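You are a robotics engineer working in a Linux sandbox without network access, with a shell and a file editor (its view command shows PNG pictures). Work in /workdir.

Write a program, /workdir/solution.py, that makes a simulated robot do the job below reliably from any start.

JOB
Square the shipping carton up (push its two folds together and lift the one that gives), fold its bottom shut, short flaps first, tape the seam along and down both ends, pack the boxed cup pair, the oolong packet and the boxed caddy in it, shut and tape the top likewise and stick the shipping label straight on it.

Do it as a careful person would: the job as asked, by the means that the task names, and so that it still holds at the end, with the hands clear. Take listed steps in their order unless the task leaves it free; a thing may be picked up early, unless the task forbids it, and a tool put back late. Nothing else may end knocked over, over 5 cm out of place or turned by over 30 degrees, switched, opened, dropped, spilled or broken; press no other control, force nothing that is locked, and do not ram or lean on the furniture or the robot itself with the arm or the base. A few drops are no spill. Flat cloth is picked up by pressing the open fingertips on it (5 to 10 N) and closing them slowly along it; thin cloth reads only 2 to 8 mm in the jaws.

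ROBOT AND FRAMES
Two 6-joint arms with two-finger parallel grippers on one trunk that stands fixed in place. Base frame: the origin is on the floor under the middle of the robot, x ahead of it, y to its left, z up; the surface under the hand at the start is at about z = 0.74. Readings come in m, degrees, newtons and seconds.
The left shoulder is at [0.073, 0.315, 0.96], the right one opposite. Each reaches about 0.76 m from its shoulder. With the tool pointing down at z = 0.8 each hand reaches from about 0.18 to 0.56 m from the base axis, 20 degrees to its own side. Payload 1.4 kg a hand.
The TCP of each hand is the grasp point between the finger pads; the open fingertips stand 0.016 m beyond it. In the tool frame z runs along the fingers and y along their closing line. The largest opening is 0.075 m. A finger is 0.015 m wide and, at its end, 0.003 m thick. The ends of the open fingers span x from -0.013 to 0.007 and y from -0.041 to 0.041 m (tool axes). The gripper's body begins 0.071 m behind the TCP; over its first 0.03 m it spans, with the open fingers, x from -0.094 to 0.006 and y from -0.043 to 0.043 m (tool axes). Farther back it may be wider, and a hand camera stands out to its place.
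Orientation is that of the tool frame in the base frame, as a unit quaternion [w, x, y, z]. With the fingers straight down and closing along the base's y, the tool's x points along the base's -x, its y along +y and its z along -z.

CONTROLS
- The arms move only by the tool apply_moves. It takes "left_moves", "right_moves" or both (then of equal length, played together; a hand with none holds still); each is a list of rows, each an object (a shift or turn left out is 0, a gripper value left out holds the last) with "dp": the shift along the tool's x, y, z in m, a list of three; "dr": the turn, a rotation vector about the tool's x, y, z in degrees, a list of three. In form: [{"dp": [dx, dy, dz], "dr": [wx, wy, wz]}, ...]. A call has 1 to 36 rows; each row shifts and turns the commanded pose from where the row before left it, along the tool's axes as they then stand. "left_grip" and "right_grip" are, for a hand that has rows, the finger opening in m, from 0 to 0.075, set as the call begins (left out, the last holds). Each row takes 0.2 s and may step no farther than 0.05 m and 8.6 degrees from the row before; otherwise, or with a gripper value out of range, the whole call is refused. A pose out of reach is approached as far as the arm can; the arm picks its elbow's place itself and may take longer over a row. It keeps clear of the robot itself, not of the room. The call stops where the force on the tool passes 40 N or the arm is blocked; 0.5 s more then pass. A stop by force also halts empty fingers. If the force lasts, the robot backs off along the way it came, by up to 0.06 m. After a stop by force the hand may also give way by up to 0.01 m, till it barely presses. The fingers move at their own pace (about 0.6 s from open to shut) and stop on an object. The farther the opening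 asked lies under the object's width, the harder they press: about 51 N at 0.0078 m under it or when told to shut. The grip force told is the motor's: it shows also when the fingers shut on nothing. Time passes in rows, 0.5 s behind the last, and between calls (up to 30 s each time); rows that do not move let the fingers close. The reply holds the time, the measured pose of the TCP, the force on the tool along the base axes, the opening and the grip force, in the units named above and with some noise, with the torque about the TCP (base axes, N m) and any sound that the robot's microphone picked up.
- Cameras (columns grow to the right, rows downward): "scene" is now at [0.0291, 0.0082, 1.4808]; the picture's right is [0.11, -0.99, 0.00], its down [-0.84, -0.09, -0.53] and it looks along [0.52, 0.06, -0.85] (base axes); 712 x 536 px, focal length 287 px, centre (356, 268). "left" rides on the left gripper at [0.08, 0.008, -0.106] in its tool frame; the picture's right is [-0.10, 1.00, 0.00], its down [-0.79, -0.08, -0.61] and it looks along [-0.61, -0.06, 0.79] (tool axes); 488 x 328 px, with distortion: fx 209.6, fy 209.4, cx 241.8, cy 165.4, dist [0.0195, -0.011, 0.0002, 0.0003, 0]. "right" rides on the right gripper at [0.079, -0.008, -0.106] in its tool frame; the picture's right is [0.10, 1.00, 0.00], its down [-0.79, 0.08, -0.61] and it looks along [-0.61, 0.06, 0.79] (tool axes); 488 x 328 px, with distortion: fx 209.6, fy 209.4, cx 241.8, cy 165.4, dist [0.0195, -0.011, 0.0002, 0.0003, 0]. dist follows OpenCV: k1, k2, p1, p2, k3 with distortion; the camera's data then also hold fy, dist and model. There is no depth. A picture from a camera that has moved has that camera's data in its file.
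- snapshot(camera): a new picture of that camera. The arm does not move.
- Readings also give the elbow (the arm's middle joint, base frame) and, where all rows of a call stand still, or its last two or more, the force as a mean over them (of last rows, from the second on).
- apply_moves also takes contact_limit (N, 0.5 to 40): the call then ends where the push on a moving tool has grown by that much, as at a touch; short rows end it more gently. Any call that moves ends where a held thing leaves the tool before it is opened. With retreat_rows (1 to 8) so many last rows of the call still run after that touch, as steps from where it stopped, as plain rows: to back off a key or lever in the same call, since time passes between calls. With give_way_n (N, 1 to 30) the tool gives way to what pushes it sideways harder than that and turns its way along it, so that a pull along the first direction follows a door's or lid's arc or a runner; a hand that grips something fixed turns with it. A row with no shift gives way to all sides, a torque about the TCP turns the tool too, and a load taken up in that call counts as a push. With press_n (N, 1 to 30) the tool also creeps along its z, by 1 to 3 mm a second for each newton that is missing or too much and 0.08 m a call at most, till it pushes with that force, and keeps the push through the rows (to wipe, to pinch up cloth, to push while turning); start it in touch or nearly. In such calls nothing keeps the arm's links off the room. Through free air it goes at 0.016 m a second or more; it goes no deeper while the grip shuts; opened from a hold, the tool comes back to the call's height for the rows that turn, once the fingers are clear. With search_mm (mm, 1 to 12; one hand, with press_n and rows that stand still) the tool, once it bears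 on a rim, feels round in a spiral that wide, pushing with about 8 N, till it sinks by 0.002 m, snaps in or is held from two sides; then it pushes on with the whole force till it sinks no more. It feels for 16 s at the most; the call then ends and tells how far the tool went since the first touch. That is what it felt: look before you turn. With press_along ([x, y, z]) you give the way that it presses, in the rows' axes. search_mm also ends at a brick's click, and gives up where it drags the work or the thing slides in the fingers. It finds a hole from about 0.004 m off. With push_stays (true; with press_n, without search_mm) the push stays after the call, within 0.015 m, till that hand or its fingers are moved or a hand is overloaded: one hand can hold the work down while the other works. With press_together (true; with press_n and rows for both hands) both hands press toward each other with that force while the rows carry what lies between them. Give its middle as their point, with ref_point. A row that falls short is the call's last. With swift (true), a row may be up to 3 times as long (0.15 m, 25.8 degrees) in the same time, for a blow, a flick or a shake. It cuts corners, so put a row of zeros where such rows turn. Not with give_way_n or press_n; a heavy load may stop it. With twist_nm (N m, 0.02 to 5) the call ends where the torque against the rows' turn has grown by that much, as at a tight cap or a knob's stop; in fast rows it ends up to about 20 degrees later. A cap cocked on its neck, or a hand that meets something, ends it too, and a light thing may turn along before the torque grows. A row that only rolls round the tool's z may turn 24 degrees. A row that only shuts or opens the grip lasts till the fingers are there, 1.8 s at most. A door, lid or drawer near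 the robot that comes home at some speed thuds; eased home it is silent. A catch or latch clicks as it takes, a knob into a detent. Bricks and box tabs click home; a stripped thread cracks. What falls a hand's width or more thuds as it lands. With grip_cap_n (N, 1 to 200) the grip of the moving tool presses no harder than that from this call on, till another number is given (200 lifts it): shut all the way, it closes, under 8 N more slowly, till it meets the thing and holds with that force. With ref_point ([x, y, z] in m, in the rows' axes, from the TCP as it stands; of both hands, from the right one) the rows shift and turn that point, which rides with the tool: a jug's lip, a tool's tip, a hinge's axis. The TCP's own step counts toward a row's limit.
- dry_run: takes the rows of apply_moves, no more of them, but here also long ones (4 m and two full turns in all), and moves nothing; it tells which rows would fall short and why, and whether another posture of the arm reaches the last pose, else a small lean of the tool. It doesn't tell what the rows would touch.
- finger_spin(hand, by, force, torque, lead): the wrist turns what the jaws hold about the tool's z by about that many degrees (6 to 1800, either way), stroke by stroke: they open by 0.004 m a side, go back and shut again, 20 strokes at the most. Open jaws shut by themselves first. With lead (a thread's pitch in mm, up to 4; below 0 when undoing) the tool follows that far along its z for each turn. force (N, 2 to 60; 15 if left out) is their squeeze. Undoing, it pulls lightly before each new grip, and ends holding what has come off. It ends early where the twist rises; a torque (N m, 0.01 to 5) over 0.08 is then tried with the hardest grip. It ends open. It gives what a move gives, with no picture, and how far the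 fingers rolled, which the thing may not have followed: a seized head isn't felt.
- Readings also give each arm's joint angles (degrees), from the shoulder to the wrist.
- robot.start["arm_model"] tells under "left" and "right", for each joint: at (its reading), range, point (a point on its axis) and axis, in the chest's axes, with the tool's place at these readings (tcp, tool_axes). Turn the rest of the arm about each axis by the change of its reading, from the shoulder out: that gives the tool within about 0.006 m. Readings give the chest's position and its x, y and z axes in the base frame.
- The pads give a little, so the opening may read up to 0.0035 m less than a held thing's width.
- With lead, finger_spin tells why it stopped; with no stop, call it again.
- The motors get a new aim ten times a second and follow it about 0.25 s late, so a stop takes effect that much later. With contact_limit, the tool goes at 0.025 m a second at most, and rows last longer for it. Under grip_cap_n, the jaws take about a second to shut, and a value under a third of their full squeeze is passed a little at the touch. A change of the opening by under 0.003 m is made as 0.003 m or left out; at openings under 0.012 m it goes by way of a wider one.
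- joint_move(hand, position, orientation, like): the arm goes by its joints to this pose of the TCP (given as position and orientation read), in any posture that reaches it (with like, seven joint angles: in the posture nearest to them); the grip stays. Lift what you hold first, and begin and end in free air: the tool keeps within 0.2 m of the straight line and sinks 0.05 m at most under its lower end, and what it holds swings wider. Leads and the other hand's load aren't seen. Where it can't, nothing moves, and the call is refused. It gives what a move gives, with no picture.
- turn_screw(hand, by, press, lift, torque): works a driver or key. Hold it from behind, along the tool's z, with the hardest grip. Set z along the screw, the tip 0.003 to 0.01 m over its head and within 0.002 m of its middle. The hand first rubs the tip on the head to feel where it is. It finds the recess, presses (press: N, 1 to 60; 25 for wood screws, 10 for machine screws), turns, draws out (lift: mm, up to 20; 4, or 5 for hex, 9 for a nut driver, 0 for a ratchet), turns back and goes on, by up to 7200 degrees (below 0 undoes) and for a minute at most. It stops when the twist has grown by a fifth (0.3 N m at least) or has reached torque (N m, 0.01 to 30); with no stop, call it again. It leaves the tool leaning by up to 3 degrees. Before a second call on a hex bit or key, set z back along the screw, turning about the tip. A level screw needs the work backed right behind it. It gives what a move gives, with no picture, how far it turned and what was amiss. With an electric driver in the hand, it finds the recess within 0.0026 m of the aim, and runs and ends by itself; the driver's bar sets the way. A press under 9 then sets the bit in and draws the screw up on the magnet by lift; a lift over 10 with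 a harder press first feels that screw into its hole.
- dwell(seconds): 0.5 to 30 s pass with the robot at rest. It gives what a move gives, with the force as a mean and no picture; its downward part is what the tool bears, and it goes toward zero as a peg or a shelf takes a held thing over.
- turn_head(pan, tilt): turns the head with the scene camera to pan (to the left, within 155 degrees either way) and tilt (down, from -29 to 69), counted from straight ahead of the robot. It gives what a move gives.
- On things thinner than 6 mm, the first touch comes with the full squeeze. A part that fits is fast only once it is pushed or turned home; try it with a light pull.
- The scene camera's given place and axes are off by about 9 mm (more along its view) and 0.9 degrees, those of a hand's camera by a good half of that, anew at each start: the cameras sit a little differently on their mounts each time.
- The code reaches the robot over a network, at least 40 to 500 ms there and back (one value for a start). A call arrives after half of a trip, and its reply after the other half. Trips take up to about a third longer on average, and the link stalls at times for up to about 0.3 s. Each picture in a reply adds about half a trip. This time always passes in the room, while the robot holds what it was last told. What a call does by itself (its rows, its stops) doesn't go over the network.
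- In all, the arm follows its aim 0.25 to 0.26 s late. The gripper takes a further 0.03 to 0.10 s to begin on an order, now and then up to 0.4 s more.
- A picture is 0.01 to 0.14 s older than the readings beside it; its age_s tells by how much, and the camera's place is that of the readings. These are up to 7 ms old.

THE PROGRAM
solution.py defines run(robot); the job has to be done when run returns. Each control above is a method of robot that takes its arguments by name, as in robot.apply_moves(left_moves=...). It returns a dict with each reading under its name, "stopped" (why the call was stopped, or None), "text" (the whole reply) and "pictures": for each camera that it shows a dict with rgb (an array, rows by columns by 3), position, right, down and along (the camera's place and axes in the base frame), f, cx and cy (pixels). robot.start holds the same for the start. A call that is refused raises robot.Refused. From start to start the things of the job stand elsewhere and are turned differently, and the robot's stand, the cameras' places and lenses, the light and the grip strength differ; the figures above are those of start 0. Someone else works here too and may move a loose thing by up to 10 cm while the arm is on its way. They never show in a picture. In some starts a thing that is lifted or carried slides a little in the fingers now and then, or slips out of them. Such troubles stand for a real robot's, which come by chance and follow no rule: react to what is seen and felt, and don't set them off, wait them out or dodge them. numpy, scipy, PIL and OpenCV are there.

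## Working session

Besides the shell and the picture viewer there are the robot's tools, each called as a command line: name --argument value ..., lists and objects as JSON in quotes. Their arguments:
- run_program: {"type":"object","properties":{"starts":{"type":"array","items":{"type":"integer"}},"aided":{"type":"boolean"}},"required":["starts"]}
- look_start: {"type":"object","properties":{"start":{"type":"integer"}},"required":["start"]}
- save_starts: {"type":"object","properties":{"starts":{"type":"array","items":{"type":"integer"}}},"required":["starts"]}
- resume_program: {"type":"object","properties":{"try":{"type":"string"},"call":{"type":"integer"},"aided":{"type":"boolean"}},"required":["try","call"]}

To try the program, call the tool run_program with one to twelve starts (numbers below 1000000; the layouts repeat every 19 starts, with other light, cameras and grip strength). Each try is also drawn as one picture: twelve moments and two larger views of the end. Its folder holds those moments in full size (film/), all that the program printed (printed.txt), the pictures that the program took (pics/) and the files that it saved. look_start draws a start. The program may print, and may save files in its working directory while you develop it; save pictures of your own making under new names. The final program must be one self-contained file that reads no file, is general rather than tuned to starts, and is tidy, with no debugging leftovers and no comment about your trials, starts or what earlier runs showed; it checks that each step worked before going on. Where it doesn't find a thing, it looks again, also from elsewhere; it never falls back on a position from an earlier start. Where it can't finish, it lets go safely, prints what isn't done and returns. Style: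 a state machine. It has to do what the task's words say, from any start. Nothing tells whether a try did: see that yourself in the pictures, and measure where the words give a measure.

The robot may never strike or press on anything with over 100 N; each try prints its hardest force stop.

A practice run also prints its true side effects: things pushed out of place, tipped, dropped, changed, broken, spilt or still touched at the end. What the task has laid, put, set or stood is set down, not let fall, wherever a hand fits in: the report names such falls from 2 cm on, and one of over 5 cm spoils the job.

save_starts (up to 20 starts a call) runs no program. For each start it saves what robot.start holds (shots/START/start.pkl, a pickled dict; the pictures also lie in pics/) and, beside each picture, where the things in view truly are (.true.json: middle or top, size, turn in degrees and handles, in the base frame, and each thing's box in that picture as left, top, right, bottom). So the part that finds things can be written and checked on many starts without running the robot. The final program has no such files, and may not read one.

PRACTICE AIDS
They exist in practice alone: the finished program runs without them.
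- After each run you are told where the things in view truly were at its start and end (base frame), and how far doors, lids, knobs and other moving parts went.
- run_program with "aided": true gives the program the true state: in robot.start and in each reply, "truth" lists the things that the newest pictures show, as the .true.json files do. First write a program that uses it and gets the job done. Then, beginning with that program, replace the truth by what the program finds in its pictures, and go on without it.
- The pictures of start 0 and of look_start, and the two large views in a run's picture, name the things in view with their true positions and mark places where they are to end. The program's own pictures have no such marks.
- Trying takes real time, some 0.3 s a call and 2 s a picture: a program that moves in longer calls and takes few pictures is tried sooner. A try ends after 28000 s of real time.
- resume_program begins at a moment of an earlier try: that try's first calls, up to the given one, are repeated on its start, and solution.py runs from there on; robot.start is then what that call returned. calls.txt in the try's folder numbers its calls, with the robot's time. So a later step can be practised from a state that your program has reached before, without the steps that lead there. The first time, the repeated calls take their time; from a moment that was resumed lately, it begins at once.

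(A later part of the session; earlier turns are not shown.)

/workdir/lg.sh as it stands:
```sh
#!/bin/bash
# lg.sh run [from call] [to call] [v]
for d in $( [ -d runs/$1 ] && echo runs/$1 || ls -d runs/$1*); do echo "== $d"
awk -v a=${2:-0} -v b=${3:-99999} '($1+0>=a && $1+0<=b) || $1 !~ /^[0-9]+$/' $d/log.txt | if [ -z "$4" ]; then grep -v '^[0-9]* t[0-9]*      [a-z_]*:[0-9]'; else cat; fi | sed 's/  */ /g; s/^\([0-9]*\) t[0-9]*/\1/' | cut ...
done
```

```bash
cd /workdir && cat src/p6_poses.py; cat tmp/pic.py
```

```text
# ---------------------------------------------------------------- hand poses for the work
# Most are given in the carton's deck frame: y along the seam to the left, x away from the robot, z up,
# with the origin in the middle at the height of the upper short flaps' hinges.

HINGE = Carton.WALL - Carton.BOARD             # from the carton's middle to those hinges
END = Carton.U + Carton.BOARD                  # from its middle to the outside of an end wall
LID = .0053                                    # from those hinges to the top of the shut carton
# the height of the carton's middle after 0 to 3 quarter turns: lying, bottom up, lying, upright
MIDDLE = TABLE + vec(.0735, .12, .0735, .0505)


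def mirrored(x, y, z):
    """A vector for the left hand, and its mirror image for the right."""
    return {h: vec(x, SIDE[h] * y, z) for h in HANDS}


def pressing(arm, F, lift=0.):
    """Fingertips on the flat carton, whose middle is at F."""
    place = F[0] + F[1] @ (-.02, .11 * arm.side, .004 + lift)
    way = heading(place - arm.base[0])
    return arm.nearest(lambda turn, tilt: tips(place, pointing(way + turn, 8 + tilt)), (6, 3))


def clamping(arm, F, out=0., lift=0., splay=22):
    """Fingertips against an end wall from above, to slide the standing carton."""
    s = arm.side
    tilt = np.interp(-s * heading(F[1][:, 0]), (-60, 0, 60), (0, 20, 38))
    return arm.nearest(lambda i, j: on(F, tips((0, s * (END + .001 + out), lift - .025),
                                               Ry(-tilt - i) @ Rx(-s * (splay + j)) @ DOWN)), (3, 1))


SPLAY, SPIN = 60, (-60, 44)                    # fingers 60 degrees from upright spin this far for a quarter turn


def spinning(hand, F, spin, out=0., lift=0.):
    """Fingertips against an end wall at F; the carton rolls with them as the hands spin."""
    s = SIDE[hand]
    return on(F, tips((0, s * (END + out), lift), Ry(-20) @ Rx(-s * SPLAY) @ DOWN @ Rz(-s * spin)))


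def stop_pose(wall, lift=0., out=0.):
    """The left fingertips on the table at the left fold; wall is the frame of the long wall that lies on the table."""
    return on(wall, tips((0, Carton.U + .002 + out, .0022 + lift), Rx(-48) @ DOWN))


def at_fold(wall, angle, radius, point, lift=0.):
    """A point of the right hand at the fold that rises; far from the robot, the hand also leans forward."""
    lean = 22 * ramp(wall[0][0], .36, .46) * ramp(angle, 45, 120)
    tilt = np.interp(angle, (25, 70, 108, 130), (54, 42, 42, 30 + 8 * ramp(wall[0][1], .08, .13)))
    return on(wall, tips((0, -Carton.U - radius * cos(angle), Carton.BOARD + radius * sin(angle) + lift),
                         Ry(-lean) @ Rx(tilt) @ DOWN, point))


def nudging(wall, angle, out=0., lift=0.):
    """The upper edge of the shut fingertips at that fold."""
    return at_fold(wall, angle, 2 * Carton.V + out, TIP + (0, .003, 0), lift)


def fork(wall, angle, back=0.):
    """The fold between the open fingers."""
    return at_fold(wall, angle, 2 * Carton.V + .004, vec(-.003, 0, np.interp(angle, (90, 118), (.004, .008)) + back))


def end_on(hand, roll, dip, forward):
    """The tool pointing in along the seam, its camera below and rolled toward the robot."""
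    s = SIDE[hand]
    z = Rz(s * forward) @ Rx(s * dip) @ (0, -s, 0)
    camera = -vec(sin(roll), 0, cos(roll))
    x = unit(camera - z * (camera @ z))
    return np.column_stack([x, np.cross(z, x), z])


def blade(hand, x, y, z, roll=15, width=0., back=.04):
    """The straight edge of the lower finger, some way back from its tip, on a short flap."""
    R = end_on(hand, roll, 20, 5)
    return tips((x, SIDE[hand] * y, z), R, vec(.006, -np.sign(R[2, 1]) * (width / 2 + .003 + .2 * back), .016 - back))


def on_flap(side, bend, y, radius, off):
    """A point just outside the far (1) or near (-1) long flap."""
    return side * (.072 - radius * sin(bend) + off * cos(bend)), y, .004 + radius * cos(bend) + off * sin(bend) / 2


def near_flap(hand, bend):
    s = SIDE[hand]
    return tips(on_flap(-1, bend, -s * .01, .056, .004), Ry(-35) @ Rx(-s * 25) @ DOWN)


def far_flap(hand, bend, y=.06):
    return tips(on_flap(1, bend, SIDE[hand] * y, .06, np.interp(bend, (0, 50), (.014, .006))), end_on(hand, 40, 25, 10),
                vec(.004, 0, .016))


def spreading(arm, F, bend, lift=0.):
    """The fingertips inside a long flap: the left ones inside the far flap, the right ones inside the near one."""
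    s = arm.side
    return arm.nearest(lambda i, j: on(F, tips(on_flap(s, bend, 0, .055 + lift, -.016 if s > 0 else -.009),
                                               Ry(-15 - 15 * s - i) @ Rx(-s * (45 + j)) @ DOWN)), (2, 2))


# The gun is held from the far side for taping; the wrist reaches that grip only if the gun lies turned to the right.
TAPING_GRIP = vec(-.197, .033, -.006), Ry(-10) @ Rz(180) @ DOWN
UPRIGHT = vec([0, 0, -1], [0, -1, 0], [-1, 0, 0])


def roller(y, z, lean=0):
    """The gun's pose with its roller in the plane of the seam, and its handle leaning to the left."""
    return vec(0, y, z), Rx(-lean) @ UPRIGHT


def bridging(z):
    """The open left fingers across the seam."""
    return tips((0, .055, z), pointing(-90, 38))


def holding_down(z):
    """The left fingertips on the far flap, beside the gun's way."""
    return tips((.054, 0, z), pointing(-143, 55))


def from_above(good, turn, tilt, aside=0., rise=.002):
    """A grip on a good, in its frame; it may be set aside toward the camera."""
    return vec(-aside * cos(turn), -aside * sin(turn), good.half[2] + rise), pointing(turn, tilt)


def on_top(good, R, lift=0.):
    """The shut fingertips on the middle of a good."""
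    return tips(good.pose[0] + (0, 0, good.half[2] + lift), R)


def pinching(azimuth, pitch):
    """Fingers that close up and down, with the camera on their left."""
    return Rz(azimuth) @ Ry(pitch) @ vec([0, 0, 1], [1, 0, 0], [0, 1, 0])


LABEL_X = -.036
HANGING = inverse(tips((-.038, 0, 0), pinching(0, -10)))      # the pinched label in the tool's frame


def laying(angle, y=0., z=0.):
    """The right hand with the label, whose free end rests on the carton."""
    return tips((LABEL_X, .05 - .087 * cos(angle) + y, LID + .002 + .087 * sin(angle) + z), pinching(90, 28))


def rubbing(y, z):
    return tips((LABEL_X, y, LID + z), pointing(-90, 25))


# For each good: its place along the seam and above the carton's floor; the hand's azimuth, tilt and shift along it.
PACKING = {'boxed cup pair': (.04, 0, -90, -10, .017), 'oolong packet': (.04, .038, -90, -10, 0),
           'boxed caddy': (-.063, 0, 90, -12, 0)}
exec(open('/workdir/ck.py').read())
# pic.py run scale call:name[:x0,y0,x1,y1] ...
d=rundir(sys.argv[1]); sc=float(sys.argv[2]); ims=[]
for a in sys.argv[3:]:
    n,name,*c=a.split(':'); im=picture(d,int(n),name)[:,:,::-1]
    if c: x0,y0,x1,y1=map(int,c[0].split(',')); im=im[y0:y1,x0:x1]
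    ims.append(cv2.resize(im,None,fx=sc,fy=sc,interpolation=cv2.INTER_CUBIC))
H=max(i.shape[0] for i in ims)
cv2.imwrite('/workdir/tmp/a.png',np.hstack([cv2.copyMakeBorder(i,0,H-i.shape[0],0,0,0) for i in ims]))
```

```bash
cd /workdir && sed -i 's/ || \$1 !~ \/^\[0-9\]+\$\///' lg.sh && ./lg.sh 092_start86 255 281 v | cut -c1-170; python3 tmp/pic.py 092_start77 1.6 254:scene:180,60,520,380 255:right
```

```text
== runs/092_start86
255 approach:1846/fold_flaps l[394 198 977] e[-1 0 -3] [0 1 0] F[-2 -0 0] w75
256 fold_flaps:2381/fold_bottom l[395 147 979] e[1 5 1] [1 0 1] F[2 4 1] w75 r[428 -41 968] e[-3 -3 -4] [-0 1 -0] F[-3 -5 2] w0
257 fold_flaps:2381/fold_bottom l[397 122 964] e[3 5 4] [1 -0 1] F[-0 5 2] w75 r[431 -17 953] e[-0 -3 -1] [-0 1 -0] F[-0 -5 3] w0
258 fold_flaps:2386/fold_bottom l[394 120 909] e[3 -3 -5] [1 -2 -1] F[-0 -2 6] w75 r[421 -17 902] e[-6 2 -2] [0 0 1] F[-2 2 10] w0
259 fold_flaps:2391/fold_bottom l[394 121 910] e[3 -1 -4] [1 -2 -0] F[-1 -2 7] w75 r[481 -27 967] e[-2 2 -1] [-0 -0 -0] F[-3 -1 0] w0
260 fold_flaps:2391/fold_bottom l[394 121 909] e[3 -1 -5] [1 -2 -0] F[1 -1 6] w75 r[477 -21 903] e[-2 -1 -1] [-0 1 0] F[-1 -2 11] w0
261 fold_flaps:2395/fold_bottom l[404 119 919] e[3 -1 -4] [1 -1 -1] F[-2 -2 4] w66 r[479 -21 903] e[-0 -0 -2] [0 -0 0] F[-1 -0 11] w0
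262 fold_flaps:2395/fold_bottom l[415 117 922] e[0 -3 -2] [1 -1 -1] F[-5 -1 7] w48 r[483 -21 902] e[4 -0 -2] [0 -2 -0] F[1 1 9] w0
263 >> fold_flaps:2395/fold_bottom stopped in row 4 (left hand): the held thing left the tool; the commanded pose is now the measured one
264 fold_flaps:2395/fold_bottom l[420 115 922] e[-6 -7 0] [-1 2 -1] F[-4 -4 6] w32 r[484 -21 903] e[5 -1 -2] [0 -2 -0] F[2 2 9] w0
265 fold_flaps:2395/fold_bottom l[420 114 920] e[-11 -9 2] [-1 3 -1] F[-6 -2 8] w23 r[485 -21 903] e[5 -1 -2] [0 -2 -0] F[1 0 8] w0
267 fold_flaps:2397/fold_bottom l[400 115 938] e[3 -3 9] [-0 -0 -0] F[2 1 2] w70 r[484 -22 900] e[5 -1 -4] [-0 -2 -0] F[0 -1 15] w0
268 fold_flaps:2399/fold_bottom l[400 185 971] e[4 1 3] [1 -0 1] F[-3 -2 -1] w70 r[483 -22 900] e[4 -1 -5] [-0 -2 -0] F[0 -0 16] w0
270 fold_flaps:2402/fold_bottom l[366 53 969] e[-1 0 -5] [0 1 0] F[-0 1 1] w0 r[490 -34 891] e[11 -13 -14] [-2 -1 -3] F[1 -0 14] w0
271 fold_flaps:2403/fold_bottom l[367 52 980] e[1 -1 5] [-1 -1 0] F[0 0 -2] w0 r[490 -34 891] e[11 -13 -14] [-2 -1 -3] F[-0 -1 13] w0
272 push_flap:2443/fold_flaps l[387 53 967] e[-3 1 -4] [0 0 -0] F[-3 1 -1] w0 r[490 -34 891] e[11 -13 -14] [-2 -1 -3] F[0 0 13] w0
273 push_flap:2449/fold_flaps l[411 57 958] e[8 6 -5] [1 -1 1] F[-6 2 0] w0 r[479 -26 890] e[-1 -6 -14] [-1 0 -1] F[5 -1 13] w0
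274 push_flap:2449/fold_flaps l[421 59 947] e[0 7 4] [1 -0 1] F[-6 4 7] w0 r[483 -28 890] e[4 -7 -15] [-2 -2 -1] F[2 -0 14] w0
275 push_flap:2449/fold_flaps l[421 56 938] e[-4 4 5] [0 0 -0] F[-5 2 8] w0 r[487 -29 888] e[8 -8 -16] [-3 -2 -2] F[2 -1 14] w0
276 push_flap:2449/fold_flaps l[417 54 928] e[-8 3 -0] [0 2 -1] F[-4 2 10] w0 r[489 -30 889] e[10 -9 -16] [-3 -3 -2] F[3 1 13] w0
277 fold_flaps:2406/fold_bottom l[416 60 906] e[-10 8 -22] [2 4 -0] F[1 -1 1] w0 r[485 -89 969] e[-3 2 -6] [-1 1 -1] F[-1 -0 -1] w0
278 fold_flaps:2407/fold_bottom l[382 80 856] e[-45 28 -64] [8 13 -0] F[-1 -0 0] w0
280 MISS fold_flaps:2410/fold_bottom m0.06 n184 moved [0 0 0] carton at [453 54 860] -1 [91 90 90 0 90 2 4 -1 1] | err [-41 70 1] yaw 15.0 true [93 77 88 -1 24 ? ? ? 1] t
281 fold_flaps:2412/fold_bottom l[381 80 856] e[-46 29 -64] [8 13 -0] F[-0 0 1] w0 r[548 -22 972] e[-5 -1 -2] [-0 0 -0] F[-4 -1 -1] w0
```

View /workdir/tmp/a.png

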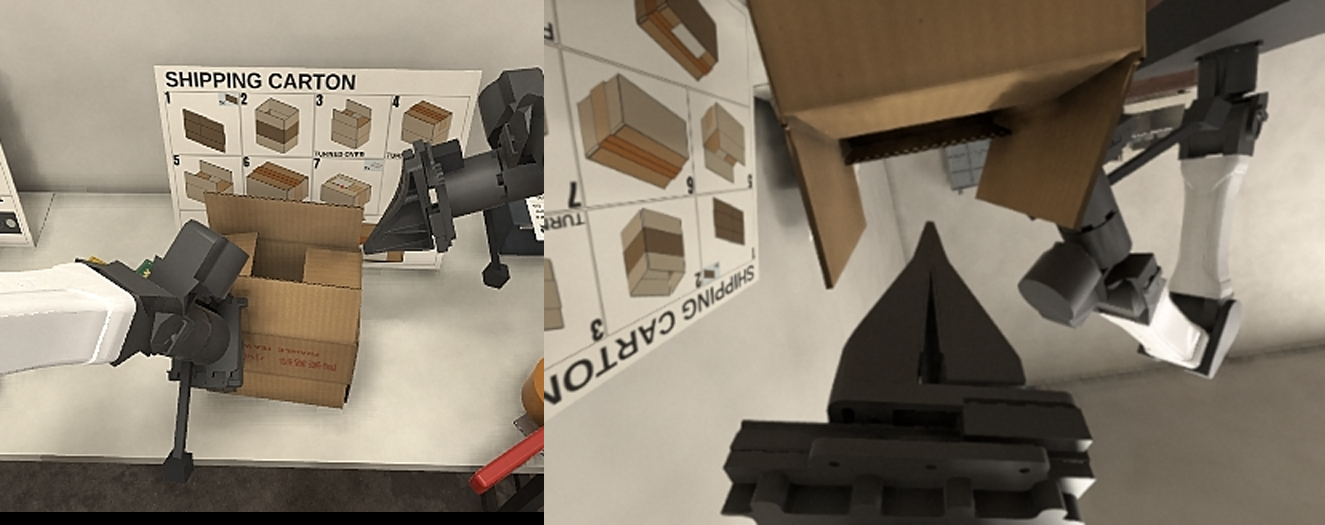

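```bash
cd /workdir && for s in 76 78 80 82 85 87; do echo "== $s"; grep -E "fold_flaps:2(397|402|403|406|407|410)/fold_bottom|push_flap" runs/092_start$s/log.txt | grep -v ">>" | awk '/2410/{print; exit} {print}' | sed 's/  */ /g; s/ t[0-9]* / /; s/\/fold_[a-z]*//; s/ w[0-9]*//g; s/ \[[-0-9 ]*\] F/ F/g; s/push_flap/p/; s/fold_flaps/f/' | cut -c1-170; done
```

```text
== 76
263 f:2397 l[342 151 936] e[1 -3 7] F[1 0 2] r[447 26 900] e[4 -1 -4] F[-2 0 15]
266 f:2402 l[320 84 968] e[-1 0 -7] F[1 -0 1] r[447 27 901] e[4 -1 -4] F[0 1 15]
267 f:2403 l[321 83 980] e[-0 0 5] F[-1 1 -1] r[447 27 901] e[4 -1 -4] F[-1 0 14]
268 p:2443 l[344 86 966] e[-1 -0 -4] F[-4 1 -2] r[447 27 901] e[4 -1 -4] F[-1 0 14]
269 p:2449 l[363 91 958] e[6 4 -5] F[-5 -0 0] r[438 28 899] e[-5 0 -6] F[3 0 18]
270 p:2449 l[376 92 947] e[3 2 2] F[-2 1 6] r[439 28 900] e[-4 -0 -5] F[1 1 16]
271 p:2449 l[383 92 942] e[4 2 12] F[-4 4 12] r[444 27 899] e[1 -1 -6] F[1 1 15]
272 p:2449 l[385 92 938] e[5 2 10] F[-3 2 12] r[444 27 899] e[1 -1 -6] F[0 0 16]
273 f:2406 l[387 89 935] e[8 -1 6] F[-0 0 8] r[464 -42 968] e[2 -2 -7] F[-1 1 -2]
274 f:2407 l[385 90 920] e[4 -1 1] F[-0 2 16]
276 see f:2410 m0.93 n212 moved [19 -6 0] carton at [425 91 860] -2 [91 85 91 0 89 2 6 -1 3] | err [-0 -1 1] yaw 0.3 true [91 90 90 -0 90 ? ? ? 3] tilt 90
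== 78
253 f:2397 l[327 152 937] e[-1 -3 8] F[2 2 1] r[435 28 901] e[5 -1 -3] F[1 0 14]
255 f:2402 l[307 87 971] e[-0 2 -4] F[0 1 1] r[434 28 901] e[4 -1 -3] F[-1 1 13]
256 f:2403 l[308 83 979] e[0 -1 4] F[2 -0 1] r[433 28 901] e[4 -1 -4] F[-0 -0 14]
257 p:2443 l[330 88 966] e[-1 0 -5] F[-2 1 -1] r[433 28 901] e[4 -1 -4] F[-1 0 14]
258 p:2449 l[347 92 957] e[4 3 -7] F[-4 0 1] r[423 29 899] e[-6 -0 -5] F[3 0 16]
259 p:2449 l[359 92 949] e[-1 1 4] F[-5 0 9] r[427 29 900] e[-2 -0 -4] F[2 1 14]
260 p:2449 l[366 93 943] e[1 1 9] F[-5 3 12] r[430 29 900] e[1 -1 -5] F[2 2 14]
261 p:2449 l[368 93 939] e[2 1 11] F[-4 4 12] r[430 29 900] e[1 -1 -5] F[-0 1 14]
262 p:2449 l[370 93 934] e[5 1 5] F[-2 1 10] r[432 27 900] e[2 -2 -5] F[0 2 15]
263 f:2406 l[369 92 930] e[3 -0 2] F[0 -0 8] r[449 -40 975] e[1 -1 0] F[-1 1 -1]
264 f:2407 l[365 91 920] e[-2 -2 0] F[-0 1 15]
266 see f:2410 m0.87 n198 moved [14 -6 0] carton at [406 93 860] 3 [89 90 90 -1 88 2 2 -1 2] | err [-0 -3 1] yaw -0.1 true [90 90 90 -1 90 ? ? 1 2] tilt 90
== 80
222 f:2397 l[408 116 936] e[-3 -3 7] F[1 1 1] r[496 -23 902] e[4 -3 -3] F[-0 -2 15]
225 f:2402 l[379 55 974] e[-1 2 -1] F[2 0 0] r[496 -24 902] e[4 -3 -2] F[-1 1 16]
226 f:2403 l[382 53 979] e[2 -0 4] F[-0 1 -1] r[496 -24 902] e[4 -3 -2] F[-0 0 15]
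227 p:2443 l[402 51 966] e[-2 -2 -4] F[-3 1 -1] r[495 -24 902] e[4 -4 -3] F[-0 1 15]
228 p:2449 l[422 54 957] e[6 1 -6] F[-5 0 1] r[488 -21 902] e[-3 -1 -3] F[3 -1 17]
229 p:2449 l[430 52 952] e[-3 1 7] F[-8 3 8] r[492 -22 901] e[-0 -1 -3] F[4 2 16]
230 p:2449 l[435 52 947] e[-1 0 10] F[-5 3 12] r[492 -22 901] e[0 -1 -3] F[3 2 15]
231 p:2449 l[440 52 941] e[2 0 8] F[-4 3 12] r[493 -22 901] e[1 -1 -3] F[2 1 15]
232 p:2449 l[442 51 935] e[3 -0 7] F[-2 3 11] r[493 -22 901] e[1 -2 -3] F[2 1 16]
233 f:2406 l[440 51 923] e[1 -0 -5] F[-1 0 8] r[503 -92 970] e[3 -2 -5] F[2 1 -1]
234 f:2407 l[441 50 919] e[1 -1 -0] F[-1 2 17]
236 see f:2410 m0.82 n210 moved [13 -3 0] carton at [480 51 860] -4 [89 90 90 -1 88 2 5 -1 1] | err [-1 -2 1] yaw 0.3 true [90 90 90 -1 90 ? ? ? -0] tilt 90
== 82
236 f:2397 l[306 117 933] e[-2 -3 4] F[2 0 2] r[392 -22 901] e[4 -2 -3] F[-1 -1 15]
239 f:2402 l[276 55 970] e[-0 1 -5] F[1 1 2] r[391 -22 900] e[3 -2 -4] F[-2 0 15]
240 f:2403 l[277 54 981] e[0 -0 6] F[2 -1 2] r[390 -22 901] e[3 -2 -4] F[-1 -1 15]
241 p:2443 l[299 55 967] e[-1 1 -3] F[-3 1 -2] r[390 -22 901] e[3 -2 -4] F[-1 -0 15]
242 p:2449 l[318 57 959] e[6 4 -4] F[-6 -0 -1] r[381 -20 900] e[-6 0 -5] F[3 -2 18]
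243 p:2449 l[331 55 946] e[2 3 1] F[-4 1 6] r[384 -20 901] e[-4 0 -3] F[2 -2 17]
244 p:2449 l[338 53 936] e[4 1 5] F[-2 1 7] r[384 -20 901] e[-4 0 -3] F[0 0 16]
245 f:2406 l[343 47 939] e[8 -5 8] F[-1 2 7] r[396 -91 971] e[1 -1 -3] F[0 0 -2]
246 f:2407 l[338 49 919] e[2 -3 -1] F[0 -0 13] r[396 -91 972] e[1 -1 -2] F[-1 1 -2]
248 see f:2410 m0.68 n194 moved [16 -10 0] carton at [379 44 860] -11 [92 90 91 1 91 2 6 -1 5] | err [1 -2 1] yaw 0.1 true [91 90 90 0 90 ? -0 0 6] tilt 90
== 85
319 f:2397 l[367 132 935] e[2 -2 6] F[2 1 1] r[448 -7 900] e[1 -1 -4] F[1 -0 15]
322 f:2402 l[334 68 972] e[-0 0 -3] F[-0 0 1] r[448 -7 900] e[1 -2 -5] F[1 0 15]
323 f:2403 l[333 67 976] e[-2 -1 1] F[1 -1 1] r[448 -7 900] e[1 -2 -5] F[-1 -1 16]
324 p:2443 l[357 68 966] e[-2 0 -4] F[-3 0 -1] r[448 -7 900] e[1 -2 -5] F[0 -0 15]
325 p:2449 l[375 70 956] e[4 3 -7] F[-4 0 0] r[438 -4 899] e[-9 1 -6] F[3 -1 16]
326 p:2449 l[389 67 945] e[2 1 -0] F[-4 -0 5] r[439 -5 899] e[-8 1 -5] F[2 1 17]
327 p:2449 l[396 65 940] e[2 -2 12] F[-3 3 11] r[444 -7 899] e[-3 -2 -5] F[3 2 15]
328 p:2449 l[397 65 937] e[4 -1 9] F[-2 2 11] r[444 -7 899] e[-3 -2 -5] F[2 1 15]
329 f:2406 l[399 62 936] e[6 -4 8] F[0 1 8] r[453 -77 966] e[-2 -1 -8] F[-0 1 -2]
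330 f:2407 l[396 63 918] e[2 -4 -1] F[1 1 14]
332 see f:2410 m0.88 n213 moved [17 -9 0] carton at [438 60 860] -10 [91 90 90 -0 90 1 4 -1 4] | err [-1 -4 1] yaw 0.2 true [90 90 90 0 90 ? -0 ? 5] tilt 90
== 87
199 f:2397 l[338 133 933] e[-1 -3 4] F[1 1 1] r[423 -7 900] e[5 -2 -4] F[-0 -2 15]
202 f:2402 l[308 73 971] e[1 2 -3] F[1 0 2] r[421 -6 900] e[3 -2 -5] F[-1 -0 15]
203 f:2403 l[307 71 980] e[0 0 5] F[3 0 2] r[421 -6 900] e[3 -2 -5] F[-1 -1 15]
204 p:2443 l[328 69 968] e[-3 -1 -2] F[-2 0 0] r[421 -6 900] e[3 -2 -5] F[-2 -1 15]
205 p:2449 l[347 70 959] e[4 1 -4] F[-5 0 -0] r[413 -4 900] e[-6 0 -4] F[3 -2 17]
206 p:2449 l[360 68 947] e[2 -1 0] F[-2 1 6] r[413 -5 900] e[-5 -0 -5] F[1 0 16]
207 p:2449 l[365 67 943] e[1 -2 11] F[-3 3 11] r[415 -5 899] e[-3 -1 -5] F[3 2 15]
208 p:2449 l[367 66 938] e[2 -2 10] F[-2 3 12] r[416 -5 900] e[-2 -1 -5] F[1 1 16]
209 p:2449 l[369 66 932] e[3 -2 4] F[-1 1 9] r[416 -5 900] e[-2 -1 -5] F[0 1 16]
210 f:2406 l[368 64 931] e[2 -4 3] F[0 1 8] r[428 -76 973] e[2 -1 -2] F[-0 1 -1]
211 f:2407 l[367 65 920] e[0 -4 0] F[-0 1 15]
213 see f:2410 m0.39 n200 moved [17 -7 0] carton at [410 63 860] -7 [90 90 89 1 90 2 4 -1 1] | err [1 -2 1] yaw -0.2 true [89 90 90 -0 90 ? -0 2 3] tilt 90
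```

```bash
cd /workdir && ./lg.sh 092_start86 140 252 | cut -c1-200; ./lg.sh 092_start81 478 538 v | cut -c1-170 | grep -v look_round:1829
```

```text
== runs/092_start86
142 see approach:1839/meet_folds m0.96 n415 moved [0 -1 0] carton at [466 69 746] -1 [2 0 0 0 0 0 0 0 0] | err [-0 -1 -0] yaw 0.2 true [2 0 0 0 0 0 ? 0 -0] tilt 0
170 see square:2247 m0.89 n423 moved [-18 -10 -1] carton at [450 134 812] 2 [80 2 -1 -3 2 2 1 -1 1] | err [-1 1 -0] yaw -0.1 true [80 -0 0 0 1 1 -0 0 1] tilt 0
170 SETBACK square the carton is not square
176 CHECK square 0 square:2240
179 found carton at [449 122 813] 2 [88 1 -0 -4 5 1 2 -0 1] | err [-3 -15 0] yaw -0.3 true [80 -0 ? 0 ? ? ? ? ?] tilt 0
180 CHECK fold_bottom 0 prepare:2067/roll
182 see look_round:1832/prepare m0.85 n164 moved [-1 -0 0] carton at [447 122 813] 2 [88 0 1 -5 7 1 2 -1 1] | err [-4 -15 0] yaw -0.1 true [80 -0 ? 0 ? ? ? ? ?] tilt 0
182 READY lambda [447 122 0] 2 ease 1.3
186 see approach:1839/roll m0.89 n464 moved [3 11 -1] carton at [450 133 812] 2 [79 2 -1 -0 2 1 2 -0 3] | err [-1 1 -0] yaw -0.1 true [80 -0 0 0 1 1 -0 0 1] tilt 0
200 SETBACK fold_bottom the carton lies on another side
205 CHECK fold_bottom 0 prepare:2067/roll
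207 see look_round:1832/prepare m0.99 n154 moved [-1 -0 -0] carton at [348 32 812] 6 [73 -0 0 -0 -0 0 3 -1 -0] | err [-4 -1 1] true [73 -0 0 ? ? ? ? ? ?] tilt 0
207 slide to [450 70 0] 0
211 see approach:1839/slide m0.89 n338 moved [2 1 -1] carton at [351 33 811] 7 [71 0 -4 4 -6 2 3 1 1] | err [-2 -1 1] yaw 0.2 true [73 -0 0 0 1 1 0 0 1] tilt 0
223 CHECK fold_bottom 0 prepare:2067/roll
225 see look_round:1832/prepare m0.83 n154 moved [6 9 1] carton at [456 79 812] 1 [73 0 -1 4 -4 0 1 -1 2] | err [0 20 -0] true [85 -0 ? ? ? ? ? ? ?] tilt 0
225 READY lambda [456 79 0] 1 ease 1.3
229 see approach:1839/roll m0.91 n446 moved [-2 -12 3] carton at [453 67 815] 1 [84 2 -1 2 -1 1 1 1 0] | err [-1 1 1] yaw 0.2 true [85 -0 0 0 1 1 0 0 1] tilt 0
246 see roll:2137/fold_bottom m0.93 n451 moved [2 -1 0] carton at [452 54 860] -2 [91 1 0 1 -0 0 2 -1 2] | err [-3 -1 1] yaw 0.0 true [91 -0 0 0 1 1 0 0 1] tilt 90
247 CHECK fold_bottom 1 prepare:2067/fold_flaps
249 see look_round:1832/prepare m0.95 n166 moved [-0 -3 0] carton at [452 51 860] -1 [89 -0 1 1 -2 1 3 -1 2] | err [-2 -2 1] true [? -0 ? ? ? ? ? ? ?] tilt 90
249 READY folding [452 51 0] -1 ease 1.3
== runs/092_start81
478 hold pack_good:2628/pack m1.00 n73 w50 [0 0 0] [-1 -1 -1] oolong packet at [416 200 941] 80 | err [-2 -1 0] yaw -1 tilt 0
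480 see pack_good:2629/pack m0.92 n224 moved [1 3 0] carton at [412 162 790] -9 [89 90 85 89 87 1 -2 1 0] | err [-2 1 0] yaw -0.6 true [90 90 90 90 90 1 -0 1 1] tilt 90
481 pack_good:2630/pack l[418 200 855] e[0 -1 -1] [0 -0 -0] F[-0 0 0] w50
482 pack_good:2631/pack 
483 pack_good:2633/pack l[419 200 825] e[1 -1 -1] [-0 0 -0] F[0 -1 0] w50
484 pack_good:2635/pack l[418 200 823] e[-0 -1 -2] [-0 0 -0] F[-1 -1 1] w61
485 pack_good:2636/pack l[417 199 959] e[1 1 -2] [0 1 0] F[-2 1 -0] w61
486 overlap oolong packet 0.73 1.00
487 prepare:2067/pack l[197 399 983] e[2 -2 1] [1 -1 -0] F[2 0 1] w61
487 CHECK pack 3 prepare:2067/pack
489 see look_round:1832/prepare m1.00 n156 moved [-1 -3 0] carton at [411 159 790] -9 [89 90 85 89 87 0 0 0 1] | err [-3 -2 0] yaw -0.4 true [90 ? ? ? ? 1 ? 1 ?] tilt 90
489 READY packing [411 159 0] -9 ease 0.3
490 approach:1837/drag l[654 378 814] e[1 1 1] [-0 0 0] F[-3 -1 1] w0
492 see approach:1839/drag m1.00 n107 moved [1 0 0] boxed caddy at [667 373 760] 9 | err [1 1 0] yaw 1 tilt 0
493 approach:1845/drag 
494 approach:1846/drag 
495 drag:1970/move_aside l[659 379 796] e[5 1 10] [1 -2 -0] F[1 -1 2] w0
496 drag:1971/move_aside l[660 377 794] e[6 -0 8] [0 -2 -0] F[-1 1 8] w0
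497 >> drag:1972/move_aside stopped in row 3 (left hand): the arm was blocked (hand on something outside); the commanded pose is now the measured one
497 drag:1972/move_aside l[661 381 796] e[0 0 0] [0 0 0] F[1 0 1] w0
498 >> drag:1972/move_aside stopped in row 4 (left hand): the arm was blocked (hand on something outside); the commanded pose is now the measured one
498 drag:1972/move_aside r[205 -402 978] e[0 0 0] [0 0 0] F[-0 -0 -0] w0
499 drag:1973/move_aside l[586 421 780] e[-3 -0 -6] [0 1 0] F[2 0 -2] w0
500 drag:1974/move_aside l[584 421 820] e[-5 -0 -6] [-0 1 0] F[-1 -0 -1] w0
503 drag:1976/move_aside l[194 398 982] e[-1 -2 1] [0 -0 -0] F[1 -1 1] w0 r[205 -402 983] e[-0 -1 3] [-1 -1 0] F[0 -0 -0] w0
503 CHECK pack 3 drag:1976/move_aside
505 see look_round:1832/drag m1.00 n152 moved [0 0 0] carton at [411 159 790] -9 [89 90 85 89 87 -0 1 0 1] | err [-2 -2 0] yaw -0.3 true [90 ? ? ? ? 1 ? 1 ?] tilt 90
505 MISS look_round:1832/drag m0.00 n24 moved [0 0 0] boxed caddy at [607 413 760] 10 | err [-59 40 0] yaw 1 tilt 0
506 found boxed caddy at [667 373 760] 9 | err [1 0 0] yaw 0 tilt 0
507 approach:1837/drag l[652 378 812] e[-2 0 -1] [0 0 0] F[-3 0 1] w0
509 see approach:1839/drag m1.00 n106 moved [0 0 0] boxed caddy at [667 373 760] 9 | err [1 0 0] yaw 1 tilt 0
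510 approach:1845/drag l[655 378 816] e[2 -0 3] [0 -0 -0] F[-4 -2 1] w0
511 approach:1846/drag l[654 377 815] e[0 -1 2] [0 -0 -0] F[0 -1 -0] w0
512 drag:1970/move_aside l[658 378 795] e[4 0 9] [0 -2 -0] F[-0 1 3] w0
513 drag:1971/move_aside l[658 377 793] e[5 -1 7] [0 -2 -0] F[-1 0 8] w0
514 >> drag:1972/move_aside stopped in row 3 (left hand): the arm was blocked (hand on something outside); the commanded pose is now the measured one
514 drag:1972/move_aside l[660 384 796] e[0 0 0] [0 0 0] F[0 1 1] w0
515 drag:1972/move_aside l[657 391 794] e[4 13 8] [2 -1 2] F[-2 -1 8] w0 r[206 -403 978] e[1 -1 -2] [0 0 -0] F[-0 -1 1] w0
516 drag:1973/move_aside l[588 425 757] e[-21 3 -29] [-0 5 2] F[4 -0 1] w0
517 drag:1974/move_aside l[604 428 820] e[-5 5 -6] [0 1 1] F[1 0 -1] w0
520 drag:1976/move_aside l[194 400 982] e[-2 -0 1] [0 -0 -0] F[2 1 1] w0 r[205 -401 982] e[-1 1 2] [-0 -1 0] F[1 -2 0] w0
520 CHECK pack 3 drag:1976/move_aside
522 see look_round:1832/drag m1.00 n153 moved [0 -0 0] carton at [411 159 790] -9 [89 90 85 89 87 -0 1 -0 1] | err [-2 -2 0] yaw -0.3 true [90 ? ? ? ? 1 ? 1 ?] tilt 90
522 MISS look_round:1832/drag m0.08 n24 moved [0 0 0] boxed caddy at [627 413 760] 9 | err [-40 40 0] yaw 0 tilt 0
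523 found boxed caddy at [667 373 760] 10 | err [1 -0 0] yaw 1 tilt 0
524 approach:1837/drag l[652 378 810] e[-1 -0 -3] [-0 0 -0] F[-3 -1 0] w0
526 see approach:1839/drag m1.00 n106 moved [0 1 0] boxed caddy at [668 373 760] 10 | err [1 0 0] yaw 1 tilt 0
527 approach:1845/drag l[654 378 811] e[-1 -0 -2] [0 -0 -0] F[-3 -1 1] w0
528 approach:1846/drag 
529 drag:1970/move_aside l[658 379 795] e[4 0 9] [0 -1 -0] F[0 0 3] w0
530 drag:1971/move_aside l[659 379 794] e[5 0 8] [0 -2 -1] F[-1 1 7] w0
531 drag:1972/move_aside l[658 382 793] e[3 4 7] [0 -1 0] F[-1 -2 9] w0
532 drag:1973/move_aside l[566 422 756] e[-23 1 -30] [-1 6 1] F[4 1 1] w0
533 drag:1974/move_aside l[588 426 824] e[-1 5 -2] [0 0 0] F[0 0 -1] w0
534 drag:1976/move_aside l[194 399 982] e[-1 -2 0] [0 -0 -0] F[1 0 1] w0
534 CHECK pack 3 drag:1976/move_aside
536 see look_round:1832/drag m1.00 n153 moved [-0 0 0] carton at [411 159 790] -9 [89 90 85 89 87 -0 1 -0 1] | err [-2 -2 0] yaw -0.3 true [90 ? ? ? ? 1 ? 1 ?] tilt 90
536 MISS look_round:1832/drag m0.00 n24 moved [0 0 0] boxed caddy at [607 413 760] 10 | err [-59 40 0] yaw 1 tilt 0
537 found boxed caddy at [667 373 760] 10 | err [1 0 0] yaw 1 tilt 0
537 SETBACK pack there is no room to take the boxed caddy
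538 attempt:2186/back_off 
```

```bash
cd /workdir && cat src/p7_plan.py
```

```text
# ---------------------------------------------------------------- planning
# A plan is judged by its needs.  Each is a dict of poses by hand that the arms must take at once, a thing that their
# links must then keep clear of, an array of balls that must be free, a number, or further needs with a room of their
# own.  Its ease is 0 if it only just works and 1 if it has good margins.

EASIEST = 1.3
SITES = [(x, y) for x in np.arange(.3, .56, .015) for y in np.arange(-.2, .19, .015)]


def carton_pose(site, turns):
    return on(raised(site, MIDDLE[turns]), (np.zeros(3), Ry(90 * turns - 90)))


def packing_grips(good):
    """The grips that leave room for the hand inside the carton."""
    return [from_above(good, turn, *PACKING[good.name][3:], .005) for turn in good.grip_turns]


def plain_grips(thing):
    """Grips by which a thing can be moved over the table, each with a cost."""
    if thing.name == 'tape gun':
        return [(.004 * abs(tilt - 15) + 2 * abs(along + .22), (vec(along, .033, -.006), pointing(0, tilt)))
                for tilt in range(-25, 36, 10) for along in (-.228, -.21, -.195)]
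    return [(.004 * abs(tilt), from_above(thing, turn, tilt)) for tilt in range(-18, 55, 9) for turn in thing.grip_turns]


class Planner:
    """Chooses places and poses that the arms reach well and without touching anything."""

    def __init__(self, eyes, bench):
        self.arms, self.eyes, self.bench = eyes.arms, eyes, bench
        self.movable = set(GOODS)              # the goods that a plan may count on moving aside

    def work_room(self, *without):
        return self.bench.room('carton', *self.movable, *without)

    def moment(self, poses, room, width, work):
        """The ease of poses that the arms take at once, and the balls that cover the arms then."""
        ease, groups = 9, []
        for h, pose in poses.items():
            q, margin = self.arms[h].ik(pose)
            if margin < 0:
                return margin / 6, []
            groups.append(np.vstack(self.arms[h].ball_groups(q, width)))
            ease = min(ease, margin / 6, room.gap(groups[-1]) / .02, BODY.gap(groups[-1][5:]) / .012)
            if work:
                ease = min(ease, work.gap(groups[-1][:11]) / .01)
        if len(groups) == 2:
            ease = min(ease, ball_gap(groups[0][:11], groups[1]) / .015, ball_gap(groups[0], groups[1][:11]) / .015)
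        return ease, groups

    def judge(self, needs, room, width=.03, floor=-9):
        """The ease of a plan (or of as much of it as shows it to be below floor), and the space that it takes."""
        least, space, work = EASIEST, [], None
        for need in needs:
            if isinstance(need, Thing):
                work = Room(need.boxes())
                continue
            if isinstance(need, dict):
                (ease, balls), work = self.moment(need, room, width, work), None
            elif isinstance(need, np.ndarray):
                ease, balls = min(room.gap(need), BODY.gap(need)) / .015, [need]
                ease -= ease < 0
            elif isinstance(need, tuple):
                ease, *balls = self.judge(*need, width, floor)
            else:
                ease, balls = need, []
            least, space = min(least, ease, .7 + .3 * ease), space + balls
            if least <= floor:
                break
        return least, np.vstack(space or [np.zeros((0, 4))])

    def choose(self, options, needs, room, width=.03, penalty=None):
        """The best of the options (cost, choice), and its ease."""
        best = -9, None, -9
        for cost, choice in sorted(options, key=lambda option: option[0]):
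            if EASIEST - cost <= best[0]:
                break
            floor = best[0] + cost
            ease, space = self.judge(needs(choice), room, width, floor)
            if ease > floor and (worth := ease - cost - (penalty(space) if penalty else 0)) > best[0]:
                best = worth, choice, ease
        return best[1:]

    def footing(self, points):
        """How safely points lie over the table."""
        return self.bench.inside[cells(points)].min() / .02

    def in_the_way(self, space):
        """The goods on the table that lie in some space."""
        return [name for name in GOODS if name in self.movable and self.bench.things[name]
                and Room(self.bench.things[name].boxes()).gap(space) < .02]

    def site(self, needs, here, yaws, room=None):
        """The best place for the carton: near where it is, with a heading early in yaws, and with few goods to move."""
        options = [(.1 + .03 * k + .7 * math.hypot(x - here[0][0], y - here[0][1]), frame(x, y, yaw))
                   for k, yaw in enumerate(yaws) for x, y in SITES]
        return self.choose(options, needs, room or self.work_room(), penalty=lambda space: .1 * len(self.in_the_way(space)))

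    def grip(self, hand, name, grips, *places, room=None):
        """The best of some grips (cost, grip) on a thing where it lies and at further places."""
        pose = self.bench.things[name].pose

        def needs(grip):
            yield from ({hand: raised(on(F, grip), lift)} for F in (pose, *places) for lift in (0, .06))
            for turn in (-4, 4) * (name in GOODS):
                yield .2 + self.arms[hand].ik(raised(on(on(pose, frame(0, 0, turn)), grip), .06))[1] / 8

        return self.choose(grips, needs, room or self.bench.room(name), .075 if name in GOODS else .05)

    def plain_grip(self, hand, name, *places):
        """A grip by which a thing can be moved, and its ease; if need be, one for which the carton has to make way."""
        grips = plain_grips(self.bench.things[name])
        grip, ease = self.grip(hand, name, grips, *places)
        return (grip, ease) if ease > .2 else self.grip(hand, name, grips, *places, room=self.bench.room(name, 'carton'))

    def packing_grip(self, name, room=None):
        return self.grip('left', name, [(0, grip) for grip in packing_grips(self.bench.things[name])], room=room)

    def inner_grip(self, name, contents):
        """A grip on a good that lies in the carton beside other contents, and its ease."""
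        good = self.bench.things[name]
        grips = [(.002 * abs(tilt) + .008 * abs(skew) + 4 * abs(aside), from_above(good, turn + skew, tilt, aside, .005))
                 for turn in good.grip_turns for skew in range(-16, 17, 8) for tilt in range(-25, 16, 5)
                 for aside in vec(-.4, 0, .4) * good.half[:2].max()]
        return self.grip('left', name, grips, room=self.bench.room(name) + [b for other in contents for b in other.boxes()])

    def parking(self, good, grip, keep_free):
        """A place to which a grip can bring a good, if possible one from which it can be packed."""
        room, dots, packing = self.bench.room(good.name), good.dots(), packing_grips(good)

        def needs(F):
            body = placed(F, dots)
            yield self.footing(body) - .3
            yield body + (0, 0, 0, .004)
            yield from ({'left': raised(on(F, grip), lift)} for lift in (0, .06))
            yield Room(good.at(F).boxes()).gap(keep_free) / .03
            yield max(.6, *(self.judge([{'left': raised(on(F, g), lift)} for lift in (0, .06)], room, .075)[0] for g in packing))

        options = [(.6 * math.hypot(x - .33, y - .55), frame(x, y, yaw, TABLE + good.half[2])) for x in np.arange(.24, .6, .02)
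                   for y in np.arange(.04, .6, .02) for yaw in range(0, 360, 30)]
        place, ease = self.choose(options, needs, room, .075)
        if ease < 0:
            raise Cramped(f'there is no room to set the {good.name} down')
        return place

    def dragging(self, name, keep_free):
        """The hand's direction and the shift by which a good can be drawn to where it is easy to grip, or None for the shift."""
        good, room = self.bench.things[name], self.bench.room(name)
        dots, grips, best = good.dots(), plain_grips(good), (.1, None, None)
        start = min(room.gap(placed(good.pose, dots)), BODY.gap(placed(good.pose, dots)))

        def touching(R, pose):
            return [{'left': on_top(good.at(pose), R, lift)} for lift in (0, .03)]

        def needs(shift):
            F = shifted(good.pose, shift)
            yield self.footing(placed(F, dots))
            for between in blend(good.pose, F, 4):
                yield (room.gap(placed(between, dots)) - min(start - .008, .004)) / .015
            yield from touching(R, F)
            yield self.choose(grips, lambda grip: [{'left': raised(on(F, grip), lift)} for lift in (0, .06)], room, .075)[1]
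            yield max(.7, Room(good.at(F).boxes()).gap(keep_free) / .03)

        shifts = [(3 * math.hypot(x, y), vec(x, y, 0)) for x in np.arange(-.14, .13, .02) for y in np.arange(-.12, .13, .02)
                  if math.hypot(x, y) > .025]
        for azimuths in ((-20, 0, 20, 40), (-100, -80, -60, -40), (60, 80, 100)):
            R, ease = self.choose([(.004 * tilt, pointing(azimuth, tilt)) for azimuth in azimuths for tilt in range(0, 51, 10)],
                                  lambda R: touching(R, good.pose), room, 0)
            if ease > best[0]:
                shift, further = self.choose(shifts, needs, room, 0)
                best = max(best, (min(ease, further), R, shift), key=lambda option: option[0])
            if best[0] > .6:
                break
        return best[1:]

    def gun_rests(self):
        """Places out of the carton's way where the gun can be taken by the taping grip, best first, each with its ease."""
        gun = self.bench.things['tape gun']
        (grip, _), dots = self.plain_grip('right', 'tape gun'), gun.dots()

        def needs(F):
            yield self.footing(on(F, frame(-.115, .045, 0))[0][None]) - (.5 if F is gun.pose else 1)
            for g in (TAPING_GRIP,) if F is gun.pose else (TAPING_GRIP, grip):
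                yield from ({'right': raised(on(F, g), lift)} for lift in (0, .07))
            if F is not gun.pose:
                yield placed(F, dots)
                yield (self.bench.clutter_distance(placed(F, dots)).min() - .015) / .015

        def cost(F):
            return 5 * (placed(F, dots)[:, :2] @ (.6, 1)).max() + .25 * (F is not gun.pose)

        groups = [[on(frame(x, y, yaw, gun.pose[0][2]), frame(*-TAPING_GRIP[0][:2], 0)) for x in np.arange(.26, .5, .015)
                   for y in np.arange(-.42, -.15, .01)] for yaw in range(-85, -35, 7)]
        room = self.bench.room('tape gun')
        rests = [self.choose([(cost(F), F) for F in group], needs, room, .05) for group in groups + [[gun.pose]]]
        return sorted([(F, ease) for F, ease in rests if ease > -.1], key=lambda rest: cost(rest[0]) - rest[1])

    def viewpoint(self, hand, target, azimuth, elevation=30, distance=.28, **beside):
        """A pose from which a hand's camera sees a target from about the given direction, beside the other hand."""
        options = [(.012 * abs(turn) + .015 * abs(rise) + 2 * abs(further) + .002 * abs(roll),
                    (Rz(azimuth + turn) @ Ry(-elevation - rise) @ (distance + further, 0, 0), roll))
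                   for turn in range(-60, 61, 15) for rise in range(-10, 41, 10) for further in (-.04, 0, .05)
                   for roll in (-60, -30, 0, 30, 60)]

        def pose_of(choice):
            return on(looking(target + choice[0], target, choice[1], 12), inverse(self.eyes.mount[hand]))

        def needs(choice):
            yield {hand: pose_of(choice)}
            for h, pose in beside.items():
                yield ball_gap(*[self.arms[k].balls(self.arms[k].ik(p)[0]) for k, p in ((h, pose), (hand, pose_of(choice)))]) / .03

        return pose_of(self.choose(options, needs, self.bench.room() + [TABLE_TOP], .08)[0])
```

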